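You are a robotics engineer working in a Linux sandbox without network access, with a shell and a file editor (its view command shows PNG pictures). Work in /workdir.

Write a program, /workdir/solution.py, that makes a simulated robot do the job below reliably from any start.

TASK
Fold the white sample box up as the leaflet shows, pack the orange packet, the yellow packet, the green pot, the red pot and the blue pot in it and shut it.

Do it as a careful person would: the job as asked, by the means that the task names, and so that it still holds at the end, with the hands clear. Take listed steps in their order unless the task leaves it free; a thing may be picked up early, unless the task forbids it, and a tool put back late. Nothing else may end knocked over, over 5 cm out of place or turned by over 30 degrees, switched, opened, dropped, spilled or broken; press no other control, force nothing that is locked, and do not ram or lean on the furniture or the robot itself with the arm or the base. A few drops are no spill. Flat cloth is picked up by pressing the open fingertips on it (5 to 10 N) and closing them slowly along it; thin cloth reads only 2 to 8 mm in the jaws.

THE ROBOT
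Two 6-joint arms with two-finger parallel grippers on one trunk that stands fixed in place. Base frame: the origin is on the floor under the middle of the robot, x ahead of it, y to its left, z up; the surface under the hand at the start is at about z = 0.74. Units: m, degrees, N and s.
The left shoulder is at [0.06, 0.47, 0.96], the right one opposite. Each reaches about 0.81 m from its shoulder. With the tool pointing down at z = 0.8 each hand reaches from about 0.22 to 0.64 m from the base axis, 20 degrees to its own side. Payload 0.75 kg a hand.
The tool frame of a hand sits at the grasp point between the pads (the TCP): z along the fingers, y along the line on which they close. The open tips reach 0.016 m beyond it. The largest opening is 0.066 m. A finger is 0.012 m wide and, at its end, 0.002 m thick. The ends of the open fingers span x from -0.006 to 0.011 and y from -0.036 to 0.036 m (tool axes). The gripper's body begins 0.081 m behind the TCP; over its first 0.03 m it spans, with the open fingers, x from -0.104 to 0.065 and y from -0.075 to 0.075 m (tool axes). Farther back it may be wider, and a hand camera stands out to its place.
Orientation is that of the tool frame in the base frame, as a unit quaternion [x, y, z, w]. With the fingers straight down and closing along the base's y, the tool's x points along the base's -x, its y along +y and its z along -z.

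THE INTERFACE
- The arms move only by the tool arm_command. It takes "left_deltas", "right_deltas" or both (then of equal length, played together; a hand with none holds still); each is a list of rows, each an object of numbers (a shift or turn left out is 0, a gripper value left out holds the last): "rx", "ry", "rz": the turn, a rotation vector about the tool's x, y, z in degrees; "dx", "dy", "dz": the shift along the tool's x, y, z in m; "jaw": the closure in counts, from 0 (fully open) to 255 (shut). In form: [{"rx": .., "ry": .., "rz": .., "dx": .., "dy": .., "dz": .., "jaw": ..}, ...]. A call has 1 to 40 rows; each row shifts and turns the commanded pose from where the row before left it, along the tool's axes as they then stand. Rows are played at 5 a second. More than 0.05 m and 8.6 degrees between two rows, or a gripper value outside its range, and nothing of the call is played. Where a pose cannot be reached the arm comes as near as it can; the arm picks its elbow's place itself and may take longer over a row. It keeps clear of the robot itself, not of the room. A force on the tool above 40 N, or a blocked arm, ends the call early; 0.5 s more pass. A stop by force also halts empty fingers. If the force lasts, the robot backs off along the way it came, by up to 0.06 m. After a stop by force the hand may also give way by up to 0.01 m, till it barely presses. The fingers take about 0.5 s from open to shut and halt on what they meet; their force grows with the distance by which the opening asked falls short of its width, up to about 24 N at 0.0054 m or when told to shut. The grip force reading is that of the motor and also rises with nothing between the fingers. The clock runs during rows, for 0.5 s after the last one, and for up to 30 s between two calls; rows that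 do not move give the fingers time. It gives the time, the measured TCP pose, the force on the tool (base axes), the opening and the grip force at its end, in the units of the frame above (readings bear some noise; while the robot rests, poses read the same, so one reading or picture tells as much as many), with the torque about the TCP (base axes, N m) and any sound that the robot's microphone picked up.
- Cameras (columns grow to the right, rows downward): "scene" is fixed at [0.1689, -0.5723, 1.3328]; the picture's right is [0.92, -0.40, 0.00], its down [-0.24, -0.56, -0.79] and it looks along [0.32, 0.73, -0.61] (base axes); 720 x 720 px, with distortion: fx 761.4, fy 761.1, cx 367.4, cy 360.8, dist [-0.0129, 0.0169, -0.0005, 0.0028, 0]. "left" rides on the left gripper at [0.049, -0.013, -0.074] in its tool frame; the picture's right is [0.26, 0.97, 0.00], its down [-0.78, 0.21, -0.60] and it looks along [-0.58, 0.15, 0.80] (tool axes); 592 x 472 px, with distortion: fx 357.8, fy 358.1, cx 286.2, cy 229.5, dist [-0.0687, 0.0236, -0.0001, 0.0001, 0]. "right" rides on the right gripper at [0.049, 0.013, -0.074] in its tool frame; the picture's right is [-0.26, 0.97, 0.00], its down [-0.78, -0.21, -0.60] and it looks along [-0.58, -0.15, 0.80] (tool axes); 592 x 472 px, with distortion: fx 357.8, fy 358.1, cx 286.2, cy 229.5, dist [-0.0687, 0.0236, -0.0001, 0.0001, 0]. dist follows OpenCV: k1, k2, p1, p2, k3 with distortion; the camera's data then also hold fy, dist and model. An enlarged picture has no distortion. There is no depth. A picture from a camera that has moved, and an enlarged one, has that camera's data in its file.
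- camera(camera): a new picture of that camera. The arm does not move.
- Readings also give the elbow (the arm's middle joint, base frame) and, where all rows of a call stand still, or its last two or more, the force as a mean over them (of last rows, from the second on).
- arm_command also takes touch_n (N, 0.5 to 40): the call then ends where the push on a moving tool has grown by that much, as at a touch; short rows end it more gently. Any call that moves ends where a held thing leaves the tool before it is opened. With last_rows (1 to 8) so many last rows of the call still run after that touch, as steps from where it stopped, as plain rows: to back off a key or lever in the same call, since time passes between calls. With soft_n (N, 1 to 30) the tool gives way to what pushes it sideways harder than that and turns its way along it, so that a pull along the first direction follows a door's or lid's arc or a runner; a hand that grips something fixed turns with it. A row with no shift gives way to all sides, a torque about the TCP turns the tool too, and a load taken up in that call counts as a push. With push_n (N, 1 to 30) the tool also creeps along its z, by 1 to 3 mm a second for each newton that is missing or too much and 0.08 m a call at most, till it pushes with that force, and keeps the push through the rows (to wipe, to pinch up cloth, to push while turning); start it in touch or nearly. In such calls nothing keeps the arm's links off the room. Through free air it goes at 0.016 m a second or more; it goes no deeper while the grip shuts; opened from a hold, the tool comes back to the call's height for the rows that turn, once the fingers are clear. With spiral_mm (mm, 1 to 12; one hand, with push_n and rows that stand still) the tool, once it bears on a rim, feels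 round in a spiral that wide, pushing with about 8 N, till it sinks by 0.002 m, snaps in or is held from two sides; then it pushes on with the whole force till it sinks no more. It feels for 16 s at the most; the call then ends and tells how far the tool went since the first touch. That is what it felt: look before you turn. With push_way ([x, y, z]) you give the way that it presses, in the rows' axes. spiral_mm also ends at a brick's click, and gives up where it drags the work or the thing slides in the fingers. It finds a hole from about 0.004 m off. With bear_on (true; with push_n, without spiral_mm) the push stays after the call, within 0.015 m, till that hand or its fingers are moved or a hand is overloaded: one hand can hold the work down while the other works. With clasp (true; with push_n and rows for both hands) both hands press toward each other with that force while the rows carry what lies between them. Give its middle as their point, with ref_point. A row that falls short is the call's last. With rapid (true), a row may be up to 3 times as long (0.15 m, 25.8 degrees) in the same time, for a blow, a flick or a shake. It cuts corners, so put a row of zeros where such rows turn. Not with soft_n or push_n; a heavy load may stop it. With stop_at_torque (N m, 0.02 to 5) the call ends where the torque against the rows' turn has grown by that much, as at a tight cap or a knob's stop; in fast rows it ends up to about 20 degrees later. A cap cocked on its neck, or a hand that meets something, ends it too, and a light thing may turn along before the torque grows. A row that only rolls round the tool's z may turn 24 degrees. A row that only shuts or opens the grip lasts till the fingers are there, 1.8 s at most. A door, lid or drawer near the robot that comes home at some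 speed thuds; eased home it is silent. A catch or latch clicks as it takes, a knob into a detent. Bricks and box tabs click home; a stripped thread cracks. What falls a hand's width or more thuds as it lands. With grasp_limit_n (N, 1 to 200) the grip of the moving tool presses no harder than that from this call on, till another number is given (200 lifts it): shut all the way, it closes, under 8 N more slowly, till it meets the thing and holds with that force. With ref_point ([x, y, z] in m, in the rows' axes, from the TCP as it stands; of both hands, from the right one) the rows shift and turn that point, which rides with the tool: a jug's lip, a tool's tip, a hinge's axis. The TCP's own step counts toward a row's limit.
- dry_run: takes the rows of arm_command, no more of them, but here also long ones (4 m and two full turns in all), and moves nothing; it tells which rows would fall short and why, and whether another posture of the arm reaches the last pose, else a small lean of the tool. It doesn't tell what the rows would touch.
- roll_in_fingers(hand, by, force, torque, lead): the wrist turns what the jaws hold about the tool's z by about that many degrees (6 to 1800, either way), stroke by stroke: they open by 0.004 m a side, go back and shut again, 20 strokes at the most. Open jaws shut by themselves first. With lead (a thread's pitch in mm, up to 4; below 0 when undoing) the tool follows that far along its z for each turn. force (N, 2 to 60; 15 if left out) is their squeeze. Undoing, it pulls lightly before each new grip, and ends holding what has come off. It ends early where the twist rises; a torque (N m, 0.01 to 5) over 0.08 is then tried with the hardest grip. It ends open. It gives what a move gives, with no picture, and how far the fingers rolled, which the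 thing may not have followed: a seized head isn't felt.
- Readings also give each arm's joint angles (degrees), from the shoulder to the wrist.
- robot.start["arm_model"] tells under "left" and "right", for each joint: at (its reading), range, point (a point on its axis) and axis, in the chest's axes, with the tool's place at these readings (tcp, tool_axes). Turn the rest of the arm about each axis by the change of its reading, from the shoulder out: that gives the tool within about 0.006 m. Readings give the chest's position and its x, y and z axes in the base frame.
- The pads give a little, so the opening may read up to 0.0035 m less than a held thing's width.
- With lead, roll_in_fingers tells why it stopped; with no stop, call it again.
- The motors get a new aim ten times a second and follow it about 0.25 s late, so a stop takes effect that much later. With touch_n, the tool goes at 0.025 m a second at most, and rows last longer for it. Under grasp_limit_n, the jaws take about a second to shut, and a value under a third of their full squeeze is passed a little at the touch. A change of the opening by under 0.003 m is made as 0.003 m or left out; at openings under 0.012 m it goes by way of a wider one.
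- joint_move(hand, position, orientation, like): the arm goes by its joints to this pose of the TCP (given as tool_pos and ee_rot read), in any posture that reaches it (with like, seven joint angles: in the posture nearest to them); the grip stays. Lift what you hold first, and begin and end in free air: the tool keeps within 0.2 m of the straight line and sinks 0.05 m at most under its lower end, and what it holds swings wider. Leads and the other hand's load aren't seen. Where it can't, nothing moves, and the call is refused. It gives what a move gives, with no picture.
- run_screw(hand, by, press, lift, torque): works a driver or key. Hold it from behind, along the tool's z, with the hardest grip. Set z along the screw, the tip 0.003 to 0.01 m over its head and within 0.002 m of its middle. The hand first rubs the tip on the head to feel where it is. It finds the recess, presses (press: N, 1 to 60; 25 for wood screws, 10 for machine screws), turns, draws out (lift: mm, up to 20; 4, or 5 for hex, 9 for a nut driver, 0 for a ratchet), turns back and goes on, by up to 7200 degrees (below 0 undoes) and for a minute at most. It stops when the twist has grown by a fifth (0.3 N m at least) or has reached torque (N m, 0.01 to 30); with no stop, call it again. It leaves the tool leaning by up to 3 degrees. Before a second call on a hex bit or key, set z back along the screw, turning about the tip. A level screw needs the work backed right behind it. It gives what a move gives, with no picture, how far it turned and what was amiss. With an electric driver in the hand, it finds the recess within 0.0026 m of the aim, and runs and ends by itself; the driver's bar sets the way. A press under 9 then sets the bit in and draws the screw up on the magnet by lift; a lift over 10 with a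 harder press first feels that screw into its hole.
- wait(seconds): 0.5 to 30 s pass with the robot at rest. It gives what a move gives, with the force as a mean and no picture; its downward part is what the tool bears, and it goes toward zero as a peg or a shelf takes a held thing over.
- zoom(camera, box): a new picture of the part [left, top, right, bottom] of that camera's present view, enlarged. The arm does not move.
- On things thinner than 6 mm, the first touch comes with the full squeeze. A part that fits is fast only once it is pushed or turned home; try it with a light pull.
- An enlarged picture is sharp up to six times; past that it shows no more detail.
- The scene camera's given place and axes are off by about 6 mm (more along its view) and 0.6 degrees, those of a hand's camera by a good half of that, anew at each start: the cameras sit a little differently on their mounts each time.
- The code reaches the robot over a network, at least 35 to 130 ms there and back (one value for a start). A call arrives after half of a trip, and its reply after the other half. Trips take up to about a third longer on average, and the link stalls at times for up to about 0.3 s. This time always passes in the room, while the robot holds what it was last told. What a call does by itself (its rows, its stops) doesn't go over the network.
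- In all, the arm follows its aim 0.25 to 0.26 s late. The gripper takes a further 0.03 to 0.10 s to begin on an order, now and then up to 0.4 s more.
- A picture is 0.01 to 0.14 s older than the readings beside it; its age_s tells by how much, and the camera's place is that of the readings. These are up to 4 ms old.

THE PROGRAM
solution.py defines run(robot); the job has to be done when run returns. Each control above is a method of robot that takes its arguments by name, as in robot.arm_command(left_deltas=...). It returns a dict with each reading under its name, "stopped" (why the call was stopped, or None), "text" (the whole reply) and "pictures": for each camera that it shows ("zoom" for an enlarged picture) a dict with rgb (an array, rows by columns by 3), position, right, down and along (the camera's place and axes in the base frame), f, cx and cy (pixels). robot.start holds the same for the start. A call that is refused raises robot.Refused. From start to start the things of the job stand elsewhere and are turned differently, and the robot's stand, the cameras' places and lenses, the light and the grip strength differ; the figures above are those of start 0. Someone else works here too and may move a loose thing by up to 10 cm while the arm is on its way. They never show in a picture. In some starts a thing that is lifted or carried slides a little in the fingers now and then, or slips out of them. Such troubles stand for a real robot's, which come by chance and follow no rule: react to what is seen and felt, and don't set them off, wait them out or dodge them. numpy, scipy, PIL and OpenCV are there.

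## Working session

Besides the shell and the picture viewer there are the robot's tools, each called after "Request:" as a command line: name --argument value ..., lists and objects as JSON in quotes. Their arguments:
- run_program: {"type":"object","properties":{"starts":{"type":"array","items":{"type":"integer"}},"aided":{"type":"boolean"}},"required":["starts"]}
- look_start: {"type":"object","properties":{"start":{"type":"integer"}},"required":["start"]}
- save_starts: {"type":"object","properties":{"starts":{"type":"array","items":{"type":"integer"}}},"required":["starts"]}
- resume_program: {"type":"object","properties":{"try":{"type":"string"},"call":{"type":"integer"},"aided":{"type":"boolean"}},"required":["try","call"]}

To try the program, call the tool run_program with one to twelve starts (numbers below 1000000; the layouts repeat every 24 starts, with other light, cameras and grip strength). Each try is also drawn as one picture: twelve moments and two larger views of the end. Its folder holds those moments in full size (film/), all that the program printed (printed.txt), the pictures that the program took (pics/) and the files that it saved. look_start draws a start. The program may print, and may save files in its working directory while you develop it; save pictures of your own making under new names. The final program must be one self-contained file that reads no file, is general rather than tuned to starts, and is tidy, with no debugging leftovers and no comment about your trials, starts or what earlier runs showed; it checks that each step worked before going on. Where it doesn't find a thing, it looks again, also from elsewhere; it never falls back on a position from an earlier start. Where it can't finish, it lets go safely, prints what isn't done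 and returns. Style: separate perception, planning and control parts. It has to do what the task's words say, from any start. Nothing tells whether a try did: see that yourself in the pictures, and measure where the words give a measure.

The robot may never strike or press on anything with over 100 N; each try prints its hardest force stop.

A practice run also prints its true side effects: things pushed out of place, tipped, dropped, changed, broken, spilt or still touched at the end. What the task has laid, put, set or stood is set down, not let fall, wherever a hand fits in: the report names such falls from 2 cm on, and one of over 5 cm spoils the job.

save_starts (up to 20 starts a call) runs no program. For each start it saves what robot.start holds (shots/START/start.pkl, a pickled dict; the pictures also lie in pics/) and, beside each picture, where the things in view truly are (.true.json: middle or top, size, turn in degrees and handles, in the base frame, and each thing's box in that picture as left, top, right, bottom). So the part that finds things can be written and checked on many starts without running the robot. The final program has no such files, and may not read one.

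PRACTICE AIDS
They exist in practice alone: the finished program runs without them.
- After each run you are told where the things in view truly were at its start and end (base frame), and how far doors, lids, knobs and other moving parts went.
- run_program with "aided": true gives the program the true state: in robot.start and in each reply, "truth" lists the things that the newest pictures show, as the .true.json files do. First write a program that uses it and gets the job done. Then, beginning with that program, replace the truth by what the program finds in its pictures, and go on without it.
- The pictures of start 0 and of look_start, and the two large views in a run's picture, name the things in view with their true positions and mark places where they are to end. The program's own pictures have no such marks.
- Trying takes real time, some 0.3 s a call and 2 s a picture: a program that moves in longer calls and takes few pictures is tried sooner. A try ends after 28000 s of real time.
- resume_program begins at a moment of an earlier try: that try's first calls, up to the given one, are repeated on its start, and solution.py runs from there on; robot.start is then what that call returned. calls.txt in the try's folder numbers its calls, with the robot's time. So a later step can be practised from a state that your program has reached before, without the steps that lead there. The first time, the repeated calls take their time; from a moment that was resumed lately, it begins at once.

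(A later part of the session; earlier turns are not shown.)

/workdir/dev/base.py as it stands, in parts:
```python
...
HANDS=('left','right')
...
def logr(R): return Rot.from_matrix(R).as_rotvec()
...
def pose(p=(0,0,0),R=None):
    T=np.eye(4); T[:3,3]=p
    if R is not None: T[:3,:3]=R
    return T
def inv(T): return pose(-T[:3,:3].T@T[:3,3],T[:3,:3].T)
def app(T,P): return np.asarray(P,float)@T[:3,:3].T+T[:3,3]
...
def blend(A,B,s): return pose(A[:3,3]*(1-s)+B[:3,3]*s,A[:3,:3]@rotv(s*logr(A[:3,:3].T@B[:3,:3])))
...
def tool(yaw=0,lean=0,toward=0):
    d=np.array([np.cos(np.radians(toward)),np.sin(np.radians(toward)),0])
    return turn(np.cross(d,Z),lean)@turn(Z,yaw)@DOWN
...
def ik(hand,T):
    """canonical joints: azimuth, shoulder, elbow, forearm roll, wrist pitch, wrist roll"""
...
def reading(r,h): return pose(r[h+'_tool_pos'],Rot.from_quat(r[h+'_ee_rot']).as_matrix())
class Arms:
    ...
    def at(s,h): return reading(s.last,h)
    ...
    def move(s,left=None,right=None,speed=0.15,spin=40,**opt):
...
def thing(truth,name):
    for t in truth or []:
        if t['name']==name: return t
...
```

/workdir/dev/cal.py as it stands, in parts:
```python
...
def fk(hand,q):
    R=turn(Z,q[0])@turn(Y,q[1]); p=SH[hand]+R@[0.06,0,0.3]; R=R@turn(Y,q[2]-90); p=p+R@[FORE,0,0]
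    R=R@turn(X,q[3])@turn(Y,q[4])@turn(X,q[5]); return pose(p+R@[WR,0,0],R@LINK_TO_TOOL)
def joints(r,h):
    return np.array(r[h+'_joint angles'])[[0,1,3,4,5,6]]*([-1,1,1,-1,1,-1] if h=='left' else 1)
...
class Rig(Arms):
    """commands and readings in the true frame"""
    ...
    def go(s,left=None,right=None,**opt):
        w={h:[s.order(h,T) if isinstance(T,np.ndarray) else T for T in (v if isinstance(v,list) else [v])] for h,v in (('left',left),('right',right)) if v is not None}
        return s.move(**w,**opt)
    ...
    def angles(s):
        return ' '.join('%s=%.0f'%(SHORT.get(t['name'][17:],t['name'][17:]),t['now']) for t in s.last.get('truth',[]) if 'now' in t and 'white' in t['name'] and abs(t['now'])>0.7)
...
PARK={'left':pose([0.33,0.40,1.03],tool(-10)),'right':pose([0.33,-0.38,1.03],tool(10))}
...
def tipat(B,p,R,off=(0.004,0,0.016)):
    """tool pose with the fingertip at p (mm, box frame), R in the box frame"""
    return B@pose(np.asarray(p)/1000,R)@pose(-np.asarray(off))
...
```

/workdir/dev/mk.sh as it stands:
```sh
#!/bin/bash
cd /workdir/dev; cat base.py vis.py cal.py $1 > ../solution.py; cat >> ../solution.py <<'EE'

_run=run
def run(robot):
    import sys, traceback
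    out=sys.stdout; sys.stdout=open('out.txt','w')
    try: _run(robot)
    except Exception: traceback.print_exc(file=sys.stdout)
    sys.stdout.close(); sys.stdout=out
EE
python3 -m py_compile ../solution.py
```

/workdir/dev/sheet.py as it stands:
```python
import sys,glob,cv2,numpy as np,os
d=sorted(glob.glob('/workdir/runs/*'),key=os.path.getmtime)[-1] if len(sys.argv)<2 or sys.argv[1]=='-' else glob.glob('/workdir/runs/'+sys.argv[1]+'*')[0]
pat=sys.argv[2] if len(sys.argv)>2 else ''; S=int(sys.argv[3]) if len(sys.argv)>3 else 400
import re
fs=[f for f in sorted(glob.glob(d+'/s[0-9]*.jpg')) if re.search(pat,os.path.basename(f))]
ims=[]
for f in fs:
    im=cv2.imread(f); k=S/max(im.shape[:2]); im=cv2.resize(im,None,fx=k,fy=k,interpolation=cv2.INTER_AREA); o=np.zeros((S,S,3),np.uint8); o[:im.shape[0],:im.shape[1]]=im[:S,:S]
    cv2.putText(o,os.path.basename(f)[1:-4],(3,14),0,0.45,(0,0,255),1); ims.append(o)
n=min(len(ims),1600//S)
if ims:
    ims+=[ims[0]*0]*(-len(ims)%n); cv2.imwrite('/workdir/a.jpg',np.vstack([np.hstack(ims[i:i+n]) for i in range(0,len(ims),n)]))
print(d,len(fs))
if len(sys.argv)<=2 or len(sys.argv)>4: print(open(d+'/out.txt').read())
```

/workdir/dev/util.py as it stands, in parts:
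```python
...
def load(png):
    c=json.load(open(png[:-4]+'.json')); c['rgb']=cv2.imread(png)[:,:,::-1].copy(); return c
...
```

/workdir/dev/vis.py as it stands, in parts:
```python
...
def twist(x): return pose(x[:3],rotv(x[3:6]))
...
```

View /workdir/a.jpg

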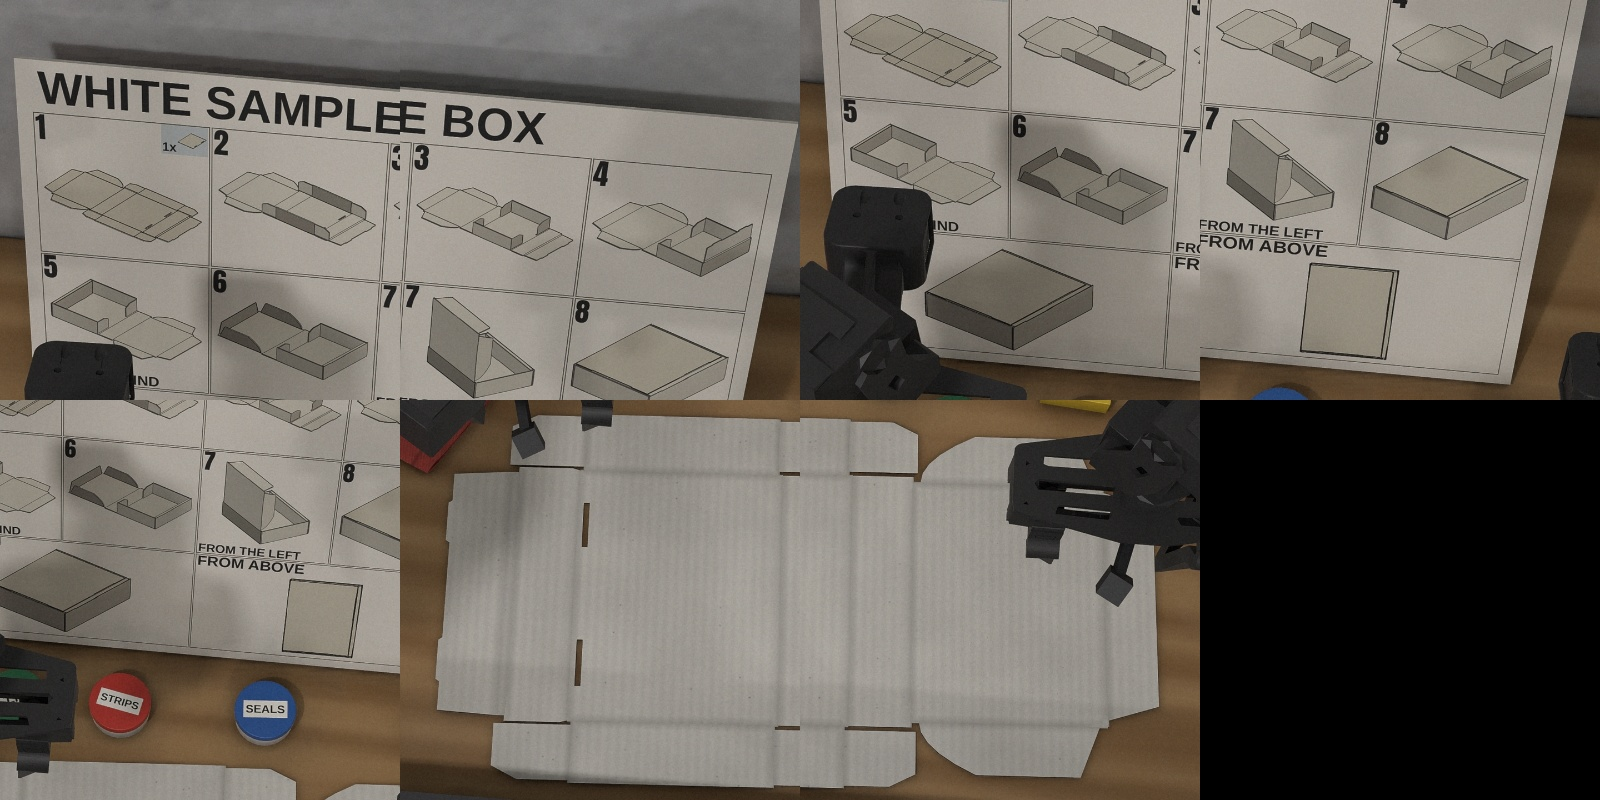

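```bash
cd /workdir; cat > dev/e6.py <<'E'
def run(robot):
    a=Rig(robot,'/workdir/runs/006_start6/cal.pkl'); log=[]
    def rec(h,tag):
        log.append((h,tag,a.cmd[h].copy(),{k:v for k,v in a.last.items() if k not in('truth','text')}))
    def jm(h,T):
        t=a.last['t']; a.last=robot.joint_move(hand=h,position=list(T[:3,3]),orientation=list(Rot.from_matrix(T[:3,:3]).as_quat())); a.cmd[h]=T.copy(); print(a.last['text'][:300],a.last['t']-t)
    rng=np.random.default_rng(0)
    for h,s,v in (('left',1,40),('right',-1,-150)):
        jm(h,pose([0.36,0.22*s,0.92],tool(-50*s,15,-50*s))); a.move(**{h:[255,None,None]}); rec(h,'jm')
        for k in range(14):
            T=pose([0.36,0.15*s,0.88]+rng.uniform(-1,1,3)*[.08,.08,.04],tool(-50*s+rng.uniform(-40,40),rng.uniform(0,30),-50*s+rng.uniform(-90,90)))
            if (ik(h,T) or (0,1))[1]>0.59: continue
            a.move(**{h:[T,None,None,None]}); rec(h,'air')
    a.move(left=[pose([0.33,0.36,0.9],tool(0))],right=[PARK['right']])
    for h,p in (('left',(0.33,0.27)),('right',(0.50,-0.12))):
        s=1 if h=='left' else -1
        if h=='right': p=(0.27,0.175); continue
        for R in (tool(0,10,-30),tool(-90,30,60),tool(-40,30,-120)):
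            T=lambda d:tipat(pose([p[0],p[1],0.74]),d,R)
            a.go(**{h:[T([0,0,50]),T([0,0,5])]})
            for d in ([0,0,-8],[-5,3,-15],[5,10,-15],[-15,-7,-15],[-15,10,-15],[5,-5,-15]):
                a.go(**{h:[T(d),None,None,None,None]}); rec(h,'press')
            a.go(**{h:[T([0,0,50])]})
    pickle.dump(log,open('log.pkl','wb'))
E
dev/mk.sh e6.py
```

```text
(no output)
```

Request:
resume_program --try "006_start6" --call 31 --aided true

```text
start 6: the program ran to its end; ended at 156 s after 57 calls; force stops 10, the hardest at 57 N; side effects: none; picture: runs/013_start6/film.png
truly, at the start (base frame, m): white sample box middle [0.389, 0.011, 0.741], turned -177.0 degrees; orange packet middle [0.598, -0.048, 0.75], turned -99.0 degrees; white sample box inside top [0.389, 0.01, 0.743], turned -177.0 degrees; yellow packet middle [0.607, -0.196, 0.75], turned -97.0 degrees; green pot middle [0.554, 0.194, 0.75], turned -89.0 degrees; red pot middle [0.6, 0.108, 0.75], turned -102.0 degrees; blue pot middle [0.596, 0.031, 0.75], turned -80.0 degrees; white sample box wall top middle [0.382, 0.144, 0.741], turned to -0.0 degrees (shut 90.0, open 0.0); white sample box inner wall middle [0.38, 0.171, 0.741], turned to 0.0 degrees (shut 90.0, open 0.0); white sample box front wall middle [0.383, 0.117, 0.741], turned to -0.0 degrees (shut 90.0, open 0.0); white sample box right front ear middle [0.258, 0.112, 0.741], turned to -0.0 degrees (shut 90.0, open 0.0); white sample box back wall middle [0.395, -0.094, 0.741], turned to -0.0 degrees (shut 90.0, open 0.0); white sample box right back ear middle [0.27, -0.101, 0.741], turned to 0.0 degrees (shut 90.0, open 0.0); white sample box lid middle [0.401, -0.195, 0.741],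 turned to 0.0 degrees (shut 90.0, open 0.0); white sample box right lid wing middle [0.286, -0.204, 0.741], turned to 0.0 degrees (shut 90.0, open 0.0); white sample box right side middle [0.264, 0.004, 0.741], turned to 0.0 degrees (shut 90.0, open 0.0)
truly, at the end (base frame, m): white sample box middle [0.389, 0.011, 0.741], turned -177.0 degrees; orange packet middle [0.598, -0.048, 0.75], turned -99.0 degrees; yellow packet middle [0.607, -0.196, 0.75], turned -97.0 degrees; green pot middle [0.554, 0.194, 0.75], turned -89.0 degrees; red pot middle [0.6, 0.108, 0.75], turned -102.0 degrees; white sample box inner wall middle [0.38, 0.171, 0.741], turned to 0.0 degrees (shut 90.0, open 0.0); white sample box wall top middle [0.382, 0.144, 0.741], turned to -0.0 degrees (shut 90.0, open 0.0); white sample box front wall middle [0.383, 0.117, 0.741], turned to -0.0 degrees (shut 90.0, open 0.0); white sample box right front ear middle [0.258, 0.112, 0.741], turned to -0.0 degrees (shut 90.0, open 0.0); white sample box left front ear middle [0.508, 0.126, 0.741], turned to -0.0 degrees (shut 90.0, open 0.0); small red t-shirt middle [0.476, 0.505, 0.742], its own corners (two of the hem, then the upper outer ends) [[0.244, 0.339, 0.742], [0.244, 0.672, 0.742], [0.591, 0.758, 0.743], [0.591, 0.253, 0.743]], the middle of its top edge [0.679, 0.505, 0.742], 100% lying open; white sample box right side middle [0.264, 0.004, 0.741], turned to 0.0 degrees (shut 90.0, open 0.0); upright grey clip middle [0.425, -0.41, 0.753], turned -90.0 degrees; upright grey clip middle [0.425, -0.446, 0.753], turned -90.0 degrees; upright grey clip middle [0.425, -0.482, 0.753], turned -90.0 degrees; white sample box lid flap middle [0.406, -0.29, 0.741], turned to 0.0 degrees (shut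 90.0, open 0.0)
truly, parts that move: white sample box wall top turns from 90 (shut) to 0 (open) degrees: -0 at the start, -0 to -0 on the way, -0 at the end; white sample box inner wall turns from 90 (shut) to 0 (open) degrees: 0 at the start, 0 to 0 on the way, 0 at the end; white sample box front wall turns from 90 (shut) to 0 (open) degrees: -0 at the start, -0 to -0 on the way, -0 at the end; white sample box right front ear turns from 90 (shut) to 0 (open) degrees: -0 at the start, -0 to -0 on the way, -0 at the end; white sample box back wall turns from 90 (shut) to 0 (open) degrees: -0 at the start, -0 to -0 on the way, -0 at the end; white sample box right back ear turns from 90 (shut) to 0 (open) degrees: 0 at the start, 0 to 0 on the way, 0 at the end; white sample box lid turns from 90 (shut) to 0 (open) degrees: 0 at the start, 0 to 0 on the way, 0 at the end; white sample box right lid wing turns from 90 (shut) to 0 (open) degrees: 0 at the start, 0 to 0 on the way, 0 at the end
```

```bash
cd /workdir; python3 dev/sheet.py; cat > dev/t6.py <<'E'
exec(open('/workdir/dev/base.py').read()); exec(open('/workdir/dev/vis.py').read()); exec(open('/workdir/dev/cal.py').read())
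import glob
log=pickle.load(open(sorted(glob.glob('/workdir/runs/*/log.pkl'))[-1],'rb'))
def jac(h,q):
    T=fk(h,q); J=[]
    for e in np.eye(6):
        U=fk(h,q+1e-4*e); J.append(np.r_[U[:3,3]-T[:3,3],logr(U[:3,:3]@T[:3,:3].T)]/np.radians(1e-4))
    return np.array(J).T
A=[];Bv=[]
for h,tag,C,r in log:
    q=ik(h,reading(r,h))[0]; qc=ik(h,C)[0]; d=(qc-q+180)%360-180
    tau=-jac(h,q).T@np.r_[r[h+'_contact_force'],r[h+'_wrist_torque']]
    print(h[0],tag,q.round(0),d.round(2),tau.round(2)); A.append(d);Bv.append(tau)
A=np.array(A);Bv=np.array(Bv)
for j in range(6):
    p=np.polyfit(np.radians(A[:,j]),Bv[:,j],1); print(j,p,np.std(np.polyval(p,np.radians(A[:,j]))-Bv[:,j]))
E
python3 dev/t6.py
```

```text
/workdir/runs/013_start6 0
t: 48.7
left_tool_pos: [0.3594, 0.2214, 0.918]
left_ee_rot: [0.417, 0.9, -0.053, 0.114]
left_contact_force: [0.4, 0.0, 2.9]
left_wrist_torque: [0.06, 0.06, -0.01]
left_grip_width: 0.066
left_grasp_force: 0.0
left_joint angles: [38.3, 3.4, 0.0, 115.3, 3.8, 47.2, -13.7]
left_elbow: [0.1209, 0.422, 1.2 1.5
t: 85.7
left_tool_pos: [0.4285, 0.1479, 0.8951]
left_ee_rot: [0.422, 0.897, 0.065, 0.113]
left_contact_force: [-2.6, 2.7, -0.2]
left_wrist_torque: [-0.04, -0.06, -0.04]
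left_grip_width: 0.0
left_grasp_force: 26.1
left_joint angles: [45.8, 24.8, 0.0, 88.6, -13.7, 57.7, 1.9]
left_elbow: [0.1852, 0.341 1.5

l jm [-38.   3. 115.  -4.  47.  14.] [ 0.09 -0.37 -0.06 -0.36 -0.23  0.48] [ 0.03  0.47  0.24  0.04 -0.04  0.01]
l air [-58.  32.  91.  28.  58.  16.] [-0.01 -0.63 -0.29  0.46 -0.11 -0.17] [-0.21 -0.4  -1.6   0.31 -0.88  0.04]
l air [-31.  27.  93. -24.  72.  -6.] [ 0.1  -1.94  0.24 -0.21 -0.04  0.09] [-0.12  0.07  1.45  0.21  0.98 -0.02]
l air [-49.  25.  92.   4.  39.  24.] [-0.22 -1.36  0.09  0.51 -0.61 -0.3 ] [-0.02  0.04  1.26  0.01  0.69  0.02]
l air [-56.  18. 115.  19.  33.  10.] [-0.47 -1.47 -0.    0.76 -0.14 -1.1 ] [ 0.29 -0.18  1.15 -0.01  0.62  0.01]
l air [-51.  15. 103.  13.  47. -47.] [ 0.36 -1.39 -1.   -0.01  0.21  0.02] [-0.26 -0.87 -0.52 -0.07  0.03 -0.02]
l air [-41.  25. 100. -15.  46.   0.] [ 0.12 -0.15 -1.14 -0.03  0.35  0.04] [ 0.17 -0.48 -1.7  -0.16 -0.86 -0.04]
l air [-34.   7. 114. -17.  50.  36.] [-0.05 -1.45 -0.16  0.29  0.42 -0.19] [-0.31 -0.12  1.21 -0.01  0.92  0.  ]
l air [-49.  25.  94.   3.  56. -31.] [ 0.05 -0.29 -1.01  0.24  0.53 -0.05] [ 0.29 -0.41 -1.53  0.17 -0.8  -0.01]
l air [-35.   9. 115. -30.  62.  51.] [ 0.14 -1.32  0.12 -0.11  0.09  0.57] [-0.2  -0.2   1.12  0.14  0.9  -0.01]
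l air [-51.  27.  89.  -8.  64. -22.] [-0.15 -0.27 -0.63 -0.05  0.11  0.06] [-0.44 -0.23 -1.28 -0.17 -0.73  0.05]
l air [-54.  27.  96.   6.  51. -14.] [-0.53 -0.98 -0.17  0.73 -0.08 -0.65] [0.42 0.43 0.97 0.15 0.46 0.03]
l air [-55.  10. 120.  24.  51.  11.] [-0.42 -1.11 -0.01  0.34 -0.17 -0.21] [ 0.28  0.08  1.49 -0.12  0.77  0.01]
l air [-50.  13. 112.  22.  58.  -6.] [ 0.1  -0.16 -0.66  0.28 -0.02 -0.3 ] [-0.3  -0.23 -1.06  0.06 -0.55  0.02]
l air [-46.  25.  89.  14.  58.  -2.] [-0.11 -0.13 -0.77  0.17 -0.32 -0.32] [-0.38 -0.17 -1.41  0.03 -0.88  0.03]
r jm [ 38.   3. 116.   4.  47. -14.] [-0.   -0.33 -0.1   0.18 -0.22 -0.28] [-0.23  0.54  0.74 -0.16  0.18 -0.04]
r air [ 50.  24.  91.   3.  64. -35.] [-0.03 -0.68 -0.77 -0.09  0.34 -0.36] [-0.09 -0.59 -1.42 -0.08 -0.69 -0.05]
r air [ 37.  47.  65.  30.  74. -52.] [-0.06 -0.31 -1.56  0.36  0.99  0.15] [-0.78 -0.47 -1.94  0.2  -1.47 -0.01]
r air [ 64.  23.  92. -14.  61.  -5.] [-0.44 -2.1   0.18 -0.08  0.19 -0.33] [-0.69 -0.64  1.27 -0.19  1.26  0.01]
r air [ 43.  39.  73.  14.  69. -15.] [ 0.15 -0.28 -0.92  0.03  0.34  0.02] [-0.4  -0.21 -1.38  0.04 -0.97  0.02]
r air [ 67.  24.  95. -22.  69.  64.] [ 0.03 -1.64  0.   -0.22  0.17  0.38] [ 0.09 -0.4   0.98  0.17  0.9   0.  ]
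r air [ 54.  24.  91. -27.  65.  50.] [ 0.16 -0.92 -1.41 -0.29  0.44 -0.2 ] [ 0.08 -0.74 -0.82 -0.21 -0.31 -0.03]
r air [ 51.  14. 103.  -7.  60.  -0.] [-0.04 -1.46 -0.16  0.24  0.15 -0.45] [-0.28 -0.08  1.24 -0.02  0.92  0.02]
r air [ 34.  21. 106.  12.  38.  -7.] [-0.04 -0.38  0.33  0.61 -0.29 -0.54] [0.46 0.88 0.72 0.11 0.15 0.01]
r air [ 38.  21. 105.  23.  37. -22.] [ 0.   -0.06 -0.87  0.31 -0.38 -0.29] [-0.08  0.25 -0.73  0.07 -0.56 -0.  ]
r air [ 48.  23.  98. -29.  51.   7.] [ 0.1  -0.12 -0.94 -0.09  0.12  0.1 ] [ 0.35 -0.38 -1.35 -0.19 -0.68 -0.02]
r air [ 49.  29.  93.  13.  54. -34.] [-0.11  0.24 -1.35  0.46  0.13 -0.6 ] [-0.43 -0.64 -1.8   0.1  -0.95  0.05]
r air [ 51.  13. 119.   7.  43. -16.] [-0.08 -0.94 -0.32  0.01 -0.51  0.01] [ 0.17  0.    1.48 -0.    0.83  0.  ]
r air [ 35.  16. 100.   0.  54.  20.] [-0.11 -0.11 -1.01  0.37  0.03 -0.05] [-0.08 -0.47 -1.51 -0.05 -0.74 -0.  ]
r air [50. 29. 80.  8. 68. 13.] [ 0.04 -0.28 -1.09  0.29  0.35 -0.04] [-0.11 -0.48 -1.47  0.09 -0.86  0.01]
l press [-36.  20. 132.  -1.  18. -38.] [0. 0. 0. 0. 0. 0.] [-0.07  0.12  0.28  0.01  0.15  0.03]
l press [-35.  20. 133.  -2.  16. -37.] [0. 0. 0. 0. 0. 0.] [ 0.05  1.2  -0.15 -0.08 -0.27 -0.07]
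l press [-36.  20. 133.  -1.  16. -38.] [0. 0. 0. 0. 0. 0.] [ 0.22  1.37  0.03  0.05 -0.19  0.  ]
l press [-36.  20. 133.   2.  15. -43.] [-2.51  2.75  0.15  0.56 -0.65 -1.87] [-3.31  9.66  3.31 -0.63 -0.04 -0.09]
l press [-35.  20. 135.   0.  13. -39.] [-0.4   2.15  1.28  1.19  0.   -1.08] [-0.14  6.14  7.2  -0.01  2.66  0.01]
l press [-35.  20. 132.  -1.  17. -38.] [0. 0. 0. 0. 0. 0.] [-0.2   2.17 -0.09 -0.07 -0.55 -0.05]
l press [-53.  31. 118.  34.  51.   8.] [ 0.05  1.92 -0.98 -0.44 -1.14  0.42] [ 0.3   7.5  -2.39  0.19 -4.69 -0.05]
l press [-53.  31. 118.  34.  51.   8.] [0. 0. 0. 0. 0. 0.] [ 0.3   1.85  0.2  -0.14 -0.56 -0.06]
l press [-53.  31. 118.  34.  51.   8.] [0. 0. 0. 0. 0. 0.] [ 0.37  1.83  0.01  0.07 -0.7   0.01]
l press [-53.  32. 118.  34.  52.   6.] [0. 0. 0. 0. 0. 0.] [-0.11  2.02  0.21 -0.2  -0.79  0.04]
l press [-53.  31. 119.  36.  49.   5.] [-0.48  2.19  1.15 -1.1  -1.8   0.27] [-0.47 10.94  4.02 -1.8  -2.99  0.08]
l press [-53.  31. 118.  34.  51.   7.] [0. 0. 0. 0. 0. 0.] [ 0.67  1.88  0.77  0.02 -0.37  0.01]
l press [-17.  30. 122. -49.  46.  61.] [-0.61  1.17 -0.27  0.81 -1.65 -1.  ] [-0.65  6.5  -1.07 -0.21 -3.25  0.05]
l press [-16.  30. 122. -51.  46.  63.] [-0.77  1.87  0.47  0.62 -2.7  -0.1 ] [-1.01  9.75  0.2   0.24 -4.24  0.12]
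l press [-16.  30. 122. -50.  46.  62.] [ 0.73  2.1  -0.58  1.75 -2.39  0.03] [ 1.29  8.58 -1.44  0.66 -5.13  0.28]
l press [-16.  30. 122. -51.  46.  63.] [0. 0. 0. 0. 0. 0.] [ 0.45  0.08 -1.1  -0.17 -0.59  0.02]
l press [-16.  29. 124. -52.  44.  63.] [-0.14  1.59  1.89  0.89 -2.08  1.11] [ 0.19 10.85  5.76  2.17 -2.45  0.07]
l press [-16.  30. 122. -49.  46.  60.] [0. 0. 0. 0. 0. 0.] [-0.62  2.    0.19 -0.05 -0.77  0.03]
0 [64.704  0.016] 0.38355647080668764
1 [147.495   1.999] 1.7069798165132273
2 [137.774   0.821] 0.9684860970245541
3 [29.465 -0.091] 0.3820058078232196
4 [78.64  -0.263] 1.0793709648581726
5 [0.935 0.013] 0.053910303100499574
```

```bash
cd /workdir; cat > dev/t6.py <<'E'
exec(open('/workdir/dev/base.py').read()); exec(open('/workdir/dev/vis.py').read()); exec(open('/workdir/dev/cal.py').read())
import glob
log=pickle.load(open('/workdir/runs/013_start6/log.pkl','rb'))
def jac(h,q):
    T=fk(h,q); J=[]
    for e in np.eye(6):
        U=fk(h,q+1e-4*e); J.append(np.r_[U[:3,3]-T[:3,3],logr(U[:3,:3]@T[:3,:3].T)]/np.radians(1e-4))
    return np.array(J).T
rows=[];prev=None
for h,tag,C,r in log:
    q=ik(h,reading(r,h))[0]; qc=ik(h,C)[0]; d=(qc-q+180)%360-180
    if tag=='air':
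        s=np.sign(q-pq); J=jac(h,q); T=fk(h,q); 
        # moment arms of a weight 0.11 behind the tcp
        g=J[2]+np.cross(J[3:].T,-0.11*T[:3,2])[:,2]
        rows.append((d,s,g,q-pq,q,q-joints(r,h)))
    pq=q
d,s,g,dq,q,e=[np.array(x) for x in zip(*rows)]
print(e.mean(0),e.std(0))
for j in range(6):
    A=np.column_stack([s[:,j],g[:,j],np.ones(len(d))]); p=np.linalg.lstsq(A,d[:,j],rcond=None)[0]; print(j,p,np.std(A@p-d[:,j]))
for j in (1,2,4):
    print(np.column_stack([dq[:,j],g[:,j],d[:,j]])[np.argsort(dq[:,j])].T.round(2))
E
python3 dev/t6.py; cat runs/013_start6/calls.txt | sed -n 30,60p
```

```text
[-0.007 -0.135  0.114 -0.005 -0.036 -0.002] [0.04  0.045 0.069 0.088 0.053 0.102]
0 [ 5.440e-02  3.477e+09 -4.267e-02] 0.17285115645076482
1 [0.623 2.069 0.037] 0.28544511921086024
2 [ 0.486 -3.189 -1.292] 0.3203084628058072
3 [0.128 5.522 0.184] 0.1922017196744741
4 [0.081 7.767 0.097] 0.29763242046375515
5 [ 7.624e-02  7.934e+09 -1.627e-01] 0.31709513575734216
[[-24.49 -17.68 -16.82 -16.01 -15.48 -14.55 -10.37  -6.97  -5.49  -2.77  -1.46  -0.     0.07   0.72   1.45   3.3    3.31   6.22   6.95   9.46  11.25  13.03  15.78  17.54  17.65  20.25  23.59  28.66]
 [ -0.45  -0.37  -0.34  -0.36  -0.35  -0.43  -0.4   -0.39  -0.43  -0.43  -0.48  -0.45  -0.45  -0.44  -0.45  -0.37  -0.43  -0.46  -0.43  -0.44  -0.47  -0.49  -0.51  -0.46  -0.45  -0.45  -0.53  -0.47]
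 [ -2.1   -1.45  -1.11  -0.94  -1.32  -1.64  -1.46  -1.47  -1.94  -1.39  -1.36  -0.98  -0.92  -0.06  -0.12  -0.16  -0.11   0.24  -0.38  -0.15  -0.13  -0.28  -0.28  -0.27  -0.29  -0.68  -0.31  -0.63]]
[[-26.53 -25.37 -24.93 -24.64 -22.83 -19.83 -19.58 -19.54 -18.99 -12.56  -8.29  -6.73  -5.1   -4.11  -2.96  -1.56  -1.14   2.51   3.72   7.22  11.31  14.09  21.66  22.73  22.89  23.77  26.29  26.39]
 [ -0.27  -0.27  -0.28  -0.26  -0.29  -0.27  -0.29  -0.29  -0.28  -0.29  -0.24  -0.27  -0.26  -0.27  -0.26  -0.27  -0.3   -0.25  -0.26  -0.26  -0.28  -0.27  -0.24  -0.25  -0.24  -0.23  -0.23  -0.28]
 [ -0.63  -1.56  -0.77  -0.29  -0.77  -1.01  -1.09  -1.01  -0.92  -1.    -0.66  -0.94  -1.35  -1.41  -1.14  -0.87   0.09   0.24   0.33  -0.17  -0.16  -0.16   0.12   0.    -0.    -0.01  -0.32   0.18]]
[[-32.79 -22.01 -12.84 -12.65 -10.48  -6.05  -5.25  -3.89  -1.    -0.82   0.09   0.14   0.26   1.63   2.42   3.94   6.01   6.39   6.49   7.75   9.63  10.6   10.89  13.63  13.84  14.04  14.67  17.18]
 [ -0.04  -0.02  -0.01  -0.01  -0.01  -0.02  -0.01   0.    -0.02  -0.01  -0.01   0.01   0.02  -0.    -0.01  -0.01  -0.01   0.01   0.02   0.     0.01  -0.02   0.01   0.02  -0.02  -0.01  -0.    -0.  ]
 [ -0.61  -0.29  -0.08   0.19  -0.51  -0.14   0.15   0.44  -0.38   0.35  -0.32  -0.17   0.17   0.11   0.13   0.42   0.53  -0.02   0.09   0.34   0.99   0.03  -0.11  -0.04   0.21   0.12   0.35   0.34]]
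30 44.6 s camera
31 47.2 s arm_command
32 48.7 s joint_move
33 50.2 s arm_command
34 52.8 s arm_command
35 56.2 s arm_command
36 59.4 s arm_command
37 61.5 s arm_command
38 64.5 s arm_command
39 66.5 s arm_command
40 68.4 s arm_command
41 70.8 s arm_command
42 73.6 s arm_command
43 76.1 s arm_command
44 77.9 s arm_command
45 80.3 s arm_command
46 82.2 s arm_command
47 84.2 s arm_command
48 85.7 s joint_move
49 87.2 s arm_command
50 89.4 s arm_command
51 91.4 s arm_command
52 93.7 s arm_command
53 95.9 s arm_command
54 98.5 s arm_command
55 100.7 s arm_command
56 103.0 s arm_command
57 105.0 s arm_command
58 106.5 s arm_command
59 108.7 s arm_command
60 110.9 s arm_command
```

```bash
cd /workdir; cat > dev/t6.py <<'E'
exec(open('/workdir/dev/base.py').read()); exec(open('/workdir/dev/vis.py').read()); exec(open('/workdir/dev/cal.py').read())
import glob
log=pickle.load(open('/workdir/runs/013_start6/log.pkl','rb'))
def jac(h,q):
    T=fk(h,q); J=[]
    for e in np.eye(6):
        U=fk(h,q+1e-4*e); J.append(np.r_[U[:3,3]-T[:3,3],logr(U[:3,:3]@T[:3,:3].T)]/np.radians(1e-4))
    return np.array(J).T
rows=[];jm={}
for h,tag,C,r in log:
    q=ik(h,reading(r,h))[0]
    if tag=='jm': jm[h]=(C,reading(r,h))
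    if tag=='air':
        J=jac(h,q); T=fk(h,q); g=J[2]+np.cross(J[3:].T,-0.11*T[:3,2])[:,2]
        rows.append((h,C,q,np.tanh((q-pq)/0.5),g,r))
    pq=q
def res(v,show=0):
    out=[]
    for h,C,q,s,g,r in rows:
        b=v[:6] if h=='left' else v[6:12]; C0=jm[h][0]
        qc=ik(h,C0@twist(b*0.01)@inv(C0)@C)[0]; d=(qc-q+180)%360-180
        out.append(d-v[12:18]*s-v[18:24]*g)
    out=np.array(out)
    if show: print(out.std(0)); print(out.round(2))
    return np.r_[out.ravel(),v[:12]*0.01,v[18:24]*0.001]
r=least_squares(res,np.zeros(24)); print(r.x.reshape(4,6)); res(r.x,1)
for h in HANDS: D=inv(jm[h][0])@jm[h][1]; print(D[:3,3]*100,logr(D[:3,:3])*100)
E
python3 dev/t6.py
```

```text
[[ 0.227 -0.003  0.223  0.358  0.938 -0.159]
 [ 0.347  0.02   0.259  0.16   1.167  0.032]
 [ 0.08   0.636  0.396  0.095  0.138  0.077]
 [ 0.     1.496  0.249  1.781  3.934  0.   ]]
[0.191 0.236 0.291 0.165 0.282 0.267]
[[ 0.12 -0.37  0.47 -0.02 -0.34 -0.08]
 [ 0.1  -0.37  0.15 -0.08 -0.2   0.2 ]
 [-0.06  0.25  0.8   0.07 -0.29 -0.16]
 [-0.33 -0.05 -0.11  0.12  0.09 -0.63]
 [ 0.38  0.13 -0.34 -0.28  0.22  0.34]
 [ 0.11  0.14 -0.42 -0.1   0.6   0.09]
 [-0.03  0.02 -0.33  0.35  0.49 -0.21]
 [ 0.2  -0.   -0.29 -0.12  0.46  0.19]
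 [ 0.16  0.11 -0.04  0.02  0.04  0.5 ]
 [ 0.01  0.02  0.1  -0.38  0.03  0.29]
 [-0.39 -0.08 -0.24  0.29  0.11 -0.51]
 [-0.27  0.24 -0.16 -0.17 -0.2   0.01]
 [ 0.1  -0.    0.    0.05 -0.16  0.01]
 [-0.1   0.19 -0.05  0.01 -0.28 -0.25]
 [-0.05 -0.42  0.22 -0.09  0.13 -0.15]
 [ 0.01 -0.09 -0.2   0.    0.46  0.15]
 [-0.45 -0.53  0.31  0.12  0.33 -0.32]
 [ 0.25 -0.01  0.29 -0.25 -0.06  0.16]
 [ 0.03 -0.1   0.11  0.06  0.02  0.37]
 [ 0.3  -0.1  -0.43 -0.19  0.54  0.02]
 [ 0.11  0.01 -0.05  0.06  0.33 -0.22]
 [ 0.05 -0.2   0.51  0.09 -0.17 -0.17]
 [-0.06  0.21  0.1  -0.15 -0.3   0.01]
 [ 0.07  0.14  0.05 -0.11  0.01  0.22]
 [-0.15  0.51 -0.31  0.24 -0.14 -0.42]
 [-0.09  0.46 -0.23 -0.03 -0.36  0.13]
 [ 0.01  0.06 -0.05  0.14 -0.08  0.1 ]
 [ 0.    0.01 -0.01  0.09  0.07  0.13]]
[ 0.224 -0.006  0.261] [-0.164  1.24  -0.285]
[ 0.236 -0.007  0.247] [-0.016  1.156  0.309]
```

```bash
cd /workdir; cat >> dev/t6.py <<'E'
v=r.x; P=None
for h,C,q,s,g,rr in rows:
    C0=jm[h][0]; Cc=jm[h][1]@inv(C0)@C; d=(ik(h,Cc)[0]-q+180)%360-180
    T=reading(rr,h)
    if P is not None: print(h[0],(q-pq).round(0),d.round(2),((Cc[:3,3]-T[:3,3])*1000).round(1),np.degrees(logr(Cc[:3,:3]@T[:3,:3].T)).round(2),((T[:3,3]-P[:3,3])*1000).round(0))
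    P=T;pq=q
E
python3 dev/t6.py | tail -28
```

```text
[ 0.236 -0.007  0.247] [-0.016  1.156  0.309]
l [ 27.  -5.   3. -53.  14. -22.] [ 0.09 -1.62  0.45  0.05 -0.06 -0.25] [0.5 0.6 9.8] [-0.5  -1.01  0.31] [-4. 72. 34.]
l [-17.  -1.  -1.  28. -33.  31.] [-0.22 -0.91  0.19  0.71 -0.43 -0.59] [ 0.6 -1.5  8. ] [-0.64 -1.06 -0.04] [  40. -109.   15.]
l [ -7.  -7.  23.  15.  -6. -15.] [-0.49 -1.06  0.07  0.69  0.12 -1.21] [-0.8 -3.   7.7] [-0.79 -0.78  0.21] [-88.  64. -54.]
l [  4.  -3. -13.  -6.  14. -56.] [ 0.34 -0.93 -0.96  0.07  0.46 -0.18] [ 5.3 -1.5 12.6] [-1.11 -0.97  0.57] [45. -8. 72.]
l [ 10.   9.  -3. -28.  -1.  47.] [ 0.12  0.23 -0.97  0.25  0.43 -0.33] [ 4.  -1.8  2.6] [-0.11 -0.26  0.21] [ 13.   2. -59.]
l [  7. -18.  14.  -2.   4.  36.] [-0.14 -1.11 -0.07  0.7   0.55 -0.72] [-0.4  0.9  7.2] [ 0.04 -0.63  0.06] [-28.  77.  60.]
l [-14.  18. -20.  19.   6. -68.] [ 0.05  0.15 -0.9   0.33  0.7  -0.27] [ 2.8 -1.1  3.1] [ 0.14 -0.25  0.19] [ 14. -86. -40.]
l [ 14. -15.  22. -32.   6.  83.] [ 0.07 -0.99  0.24  0.16  0.11  0.1 ] [-0.2  1.1  4.8] [-0.32 -0.63 -0.16] [-79.  76.  31.]
l [-16.  18. -27.  22.   2. -73.] [-0.14  0.18 -0.54  0.    0.25 -0.15] [ 0.3 -2.2  1.1] [-0.08 -0.04 -0.02] [  40. -106.  -25.]
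l [ -3.  -0.   7.  13. -13.   7.] [-0.53 -0.53 -0.08  0.74  0.1  -0.81] [-0.9 -2.6  4.8] [-0.16 -0.77 -0.11] [ 12.   8. -32.]
l [ -1. -17.  24.  18.   0.  25.] [-0.46 -0.69  0.03  0.22  0.13 -0.27] [-1.1 -2.2  4.3] [-0.4  -0.52 -0.3 ] [-33. 118.  24.]
l [  5.   3.  -8.  -2.   6. -17.] [ 0.07  0.27 -0.59  0.26  0.26 -0.42] [ 2.7 -1.1  1.1] [ 0.01 -0.35  0.4 ] [35.  1. 14.]
l [  4.  11. -23.  -8.   0.   4.] [-0.11  0.3  -0.66  0.3  -0.12 -0.51] [ 2.5 -2.9  1.2] [-0.29 -0.53  0.24] [ 82. -77.  19.]
r [ 96.  -1.   2. -11.   7. -33.] [-0.08 -0.3  -0.63 -0.03  0.48 -0.26] [2.  1.3 5.4] [ 0.34 -0.32  0.21] [ -85. -263.   -7.]
r [-14.  24. -25.  27.  10. -17.] [-0.13 -0.04 -1.12  0.28  0.89  0.23] [2.5 1.8 6.4] [ 0.49  0.02 -0.02] [ 81.  36. -58.]
r [ 28. -24.  26. -44. -13.  47.] [-0.51 -1.7   0.24  0.17  0.36 -0.38] [ 2.9 -2.8 12.3] [ 0.96 -0.38 -0.3 ] [-124.    6.   65.]
r [-21.  16. -19.  29.   8. -10.] [ 0.08  0.06 -0.62 -0.    0.34  0.14] [0.8 1.9 2.6] [ 0.16 -0.13  0.03] [106. -13. -41.]
r [ 24. -15.  23. -36.   0.  79.] [-0.04 -1.26  0.06  0.08  0.32  0.28] [0.2 0.1 9. ] [ 0.91 -0.4  -0.45] [-121.  -28.   23.]
r [-14.   0.  -4.  -5.  -4. -14.] [ 0.1  -0.54 -1.29 -0.15  0.6  -0.21] [ 3.3  4.5 10.9] [ 0.82 -0.93  0.11] [112. -40.  23.]
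r [ -2. -10.  11.  20.  -5. -50.] [-0.09 -1.08 -0.07  0.31  0.35 -0.38] [-0.2  0.2  7.9] [ 0.74 -0.3   0.11] [-63.  -9.   7.]
r [-17.   7.   4.  19. -22.  -7.] [-0.08 -0.08  0.56  0.32 -0.2  -0.21] [-2.2 -1.5 -2. ] [ 0.    0.31 -0.11] [ 88. -32. -58.]
r [  4.   1.  -2.  12.  -1. -15.] [-0.04  0.26 -0.66  0.05 -0.33  0.03] [4.1 2.5 1.7] [ 0.4  -0.56 -0.2 ] [-19.  50.   9.]
r [ 10.   1.  -7. -52.  14.  29.] [ 0.06  0.24 -0.77 -0.01  0.28  0.12] [2.1 2.5 1.9] [ 0.2  -0.26 -0.17] [ 26. -30.  21.]
r [  1.   6.  -5.  42.   2. -40.] [-0.16  0.59 -1.14  0.49  0.2  -0.48] [3.4 4.1 0.8] [0.59 0.01 0.09] [-90.  85. -40.]
r [  2. -16.  26.  -6. -10.  17.] [-0.1  -0.61 -0.19  0.06 -0.33  0.15] [2.8 2.5 4.8] [ 0.88 -0.68 -0.32] [-63. -85.   0.]
r [-16.   3. -20.  -7.  11.  36.] [-0.14  0.22 -0.83  0.19  0.18  0.17] [3.5 1.8 2.6] [ 0.42 -0.24 -0.39] [149. -37.  64.]
r [ 15.  13. -20.   7.  15.  -7.] [-0.03  0.1  -0.91  0.33  0.44  0.06] [1.3 3.  3.9] [ 0.5   0.03 -0.14] [-70. 135.  -9.]
```

```bash
cd /workdir; cat > dev/ctl.py <<'E'
FRICTION=np.array([0.08,0.62,0.42,0.12,0.15,0.10])
STIFF=np.array([70,250,200,30,80,15.])
def jac(h,q):
    T=fk(h,q); J=[]
    for e in np.eye(6):
        U=fk(h,q+1e-3*e); J.append(np.r_[U[:3,3]-T[:3,3],logr(U[:3,:3]@T[:3,:3].T)]/np.radians(1e-3))
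    return np.array(J).T
def wrap(a): return (a+180)%360-180
class Press:
    def __init__(s,*f): s.f=np.array(f,float)
class Rig2(Rig):
    def __init__(s,robot,state=None):
        super().__init__(robot,state)
        if not hasattr(s,'trim'):
            s.trim={h:np.array([0,-0.45,-0.35,0.2,0.2,-0.2]) for h in HANDS}; s.slip={h:np.zeros(6) for h in HANDS}
            s.goal={h:s.true(h) for h in HANDS}; s.load={h:np.zeros(3) for h in HANDS}; s.qg={h:s.q_of(h,s.goal[h]) for h in HANDS}
    def q_of(s,h,T):
        k=ik(h,pose(-s.x[h][12:15])@T)
        if k is None: raise Exception('out of reach %s %s'%(h,T[:3,3]))
        return k[0]-s.x[h][:6]
    def true(s,h): return pose(s.x[h][12:15])@fk(h,ik(h,s.at(h))[0]+s.x[h][:6])
    def order(s,h,T):
        q=s.q_of(h,T); s.slip[h]=np.clip(s.slip[h]+wrap(q-s.qg[h])/0.12,-1,1); s.qg[h]=q
        bend=np.degrees(jac(h,q)[:3].T@s.load[h]/STIFF) if s.load[h].any() else 0
        return fk(h,q+s.trim[h]+FRICTION*s.slip[h]+bend)
    def go(s,left=None,right=None,speed=0.15,spin=35,**opt):
        plan={}
        for h,way in (('left',left),('right',right)):
            if way is None: continue
            out=[]
            for w in way if isinstance(way,list) else [way]:
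                A=s.goal[h]
                if isinstance(w,np.ndarray):
                    n=int(np.ceil(max(np.linalg.norm(w[:3,3]-A[:3,3])/(min(speed,0.17)*.2),np.degrees(np.linalg.norm(logr(A[:3,:3].T@w[:3,:3])))/(min(spin,35)*.2),1)-1e-6))
                    out+=[s.order(h,blend(A,w,(k+1)/n)) for k in range(n)]; s.goal[h]=w
                elif isinstance(w,Press): s.load[h]=w.f; out.append(s.order(h,A))
                else: out.append(w)
            plan[h]=out
        return s.move(**plan,speed=1,spin=100,**opt)
    def err(s,h): return (s.goal[h][:3,3]-s.true(h)[:3,3])*1000
    def settle(s,h,tol=0.8,tries=3):
        for k in range(tries):
            if np.linalg.norm(s.err(h))<tol: break
            e=wrap(s.qg[h]-ik(h,s.at(h))[0]); back=(e*s.slip[h]<0)&(abs(e)>0.06)
            s.trim[h]+=np.where(back|(e*s.slip[h]>=0),e,0); s.slip[h]=np.where(back,np.sign(e)*0.7,s.slip[h])
            s.go(**{h:[s.goal[h],None]})
        return s.err(h)
    def say(s,tag,h,off=(0.004,0,0.016)):
        T=inv(s.B)@s.true(h); b=thing(s.last.get('truth'),'white sample box')
        print(tag,'tip',(app(T,off)*1000).round(1),'err',(s.B[:3,:3].T@s.err(h)).round(0),'F',s.last[h+'_contact_force'],'w %.1f'%(1000*s.last[h+'_grip_width']),s.last[h+'_grasp_force'],s.last['stopped'] or '',s.angles(),(b['centre'],b['yaw'],b['tilt']) if b else '',s.last.get('sound',''))
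E
sed -i 's/cat base.py vis.py cal.py \$1/cat base.py vis.py cal.py ctl.py "$@"/' dev/mk.sh
cat > dev/e7.py <<'E'
def run(robot):
    a=Rig2(robot,'/workdir/runs/006_start6/cal.pkl'); rng=np.random.default_rng(1); h='left'; s=1; log=[]
    for k in range(10):
        T=pose([0.38,0.10*s,0.84]+rng.uniform(-1,1,3)*[.08,.08,.02],tool(-50*s+rng.uniform(-40,40),rng.uniform(0,30),-50*s+rng.uniform(-90,90)))
        if (ik(h,T) or (0,1))[1]>0.58: continue
        a.go(**{h:[T,None]}); o=[a.err(h)]
        for i in range(3): o.append(a.settle(h,0,1))
        print(np.array(o).round(1).tolist(),a.trim[h].round(2))
        o=[]
        for i in range(4):
            d=rng.uniform(-1,1,3)*0.015; a.go(**{h:[pose(d)@T,None]}); o.append(a.err(h)); log.append((a.cmd[h],a.at(h),a.slip[h].copy()))
        print('    ',np.array(o).round(1).tolist())
E
dev/mk.sh e7.py
```

```text
(no output)
```

Request:
resume_program --try "006_start6" --call 31

```text
start 6: the program ran to its end; ended at 137 s after 80 calls; force stops 0; side effects: none; picture: runs/014_start6/film.png
truly, at the start (base frame, m): white sample box middle [0.389, 0.011, 0.741], turned -177.0 degrees; orange packet middle [0.598, -0.048, 0.75], turned -99.0 degrees; white sample box inside top [0.389, 0.01, 0.743], turned -177.0 degrees; yellow packet middle [0.607, -0.196, 0.75], turned -97.0 degrees; green pot middle [0.554, 0.194, 0.75], turned -89.0 degrees; red pot middle [0.6, 0.108, 0.75], turned -102.0 degrees; blue pot middle [0.596, 0.031, 0.75], turned -80.0 degrees; white sample box wall top middle [0.382, 0.144, 0.741], turned to -0.0 degrees (shut 90.0, open 0.0); white sample box inner wall middle [0.38, 0.171, 0.741], turned to 0.0 degrees (shut 90.0, open 0.0); white sample box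 front wall middle [0.383, 0.117, 0.741], turned to -0.0 degrees (shut 90.0, open 0.0); white sample box right front ear middle [0.258, 0.112, 0.741], turned to -0.0 degrees (shut 90.0, open 0.0); white sample box back wall middle [0.395, -0.094, 0.741], turned to -0.0 degrees (shut 90.0, open 0.0); white sample box right back ear middle [0.27, -0.101, 0.741], turned to 0.0 degrees (shut 90.0, open 0.0); white sample box lid middle [0.401, -0.195, 0.741], turned to 0.0 degrees (shut 90.0, open 0.0); white sample box right lid wing middle [0.286, -0.204, 0.741], turned to 0.0 degrees (shut 90.0, open 0.0); white sample box right side middle [0.264, 0.004, 0.741], turned to 0.0 degrees (shut 90.0, open 0.0)
truly, at the end (base frame, m): white sample box middle [0.389, 0.011, 0.741], turned -177.0 degrees; yellow packet middle [0.607, -0.196, 0.75], turned -97.0 degrees; green pot middle [0.554, 0.194, 0.75], turned -89.0 degrees; red pot middle [0.6, 0.108, 0.75], turned -102.0 degrees; white sample box wall top middle [0.382, 0.144, 0.741], turned to -0.0 degrees (shut 90.0, open 0.0); white sample box inner wall middle [0.38, 0.171, 0.741], turned to 0.0 degrees (shut 90.0, open 0.0); white sample box front wall middle [0.383, 0.117, 0.741], turned to -0.0 degrees (shut 90.0, open 0.0); white sample box left front ear middle [0.508, 0.126, 0.741], turned to -0.0 degrees (shut 90.0, open 0.0); white sample box right front ear middle [0.258, 0.112, 0.741], turned to -0.0 degrees (shut 90.0, open 0.0); white sample box left side middle [0.515, 0.018, 0.741], turned to 0.0 degrees (shut 90.0, open 0.0); white sample box right side middle [0.264, 0.004, 0.741], turned to 0.0 degrees (shut 90.0, open 0.0); white sample box back wall middle [0.395, -0.094, 0.741], turned to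 -0.0 degrees (shut 90.0, open 0.0); upright grey clip middle [0.425, -0.41, 0.753], turned -90.0 degrees; upright grey clip middle [0.425, -0.446, 0.753], turned -90.0 degrees; upright grey clip middle [0.425, -0.482, 0.753], turned -90.0 degrees; white sample box lid flap middle [0.406, -0.29, 0.741], turned to 0.0 degrees (shut 90.0, open 0.0)
truly, parts that move: white sample box wall top turns from 90 (shut) to 0 (open) degrees: -0 at the start, -0 to -0 on the way, -0 at the end; white sample box inner wall turns from 90 (shut) to 0 (open) degrees: 0 at the start, 0 to 0 on the way, 0 at the end; white sample box front wall turns from 90 (shut) to 0 (open) degrees: -0 at the start, -0 to -0 on the way, -0 at the end; white sample box right front ear turns from 90 (shut) to 0 (open) degrees: -0 at the start, -0 to -0 on the way, -0 at the end; white sample box back wall turns from 90 (shut) to 0 (open) degrees: -0 at the start, -0 to -0 on the way, -0 at the end; white sample box right back ear turns from 90 (shut) to 0 (open) degrees: 0 at the start, 0 to 0 on the way, 0 at the end; white sample box lid turns from 90 (shut) to 0 (open) degrees: 0 at the start, 0 to 0 on the way, 0 at the end; white sample box right lid wing turns from 90 (shut) to 0 (open) degrees: 0 at the start, 0 to 0 on the way, 0 at the end
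```

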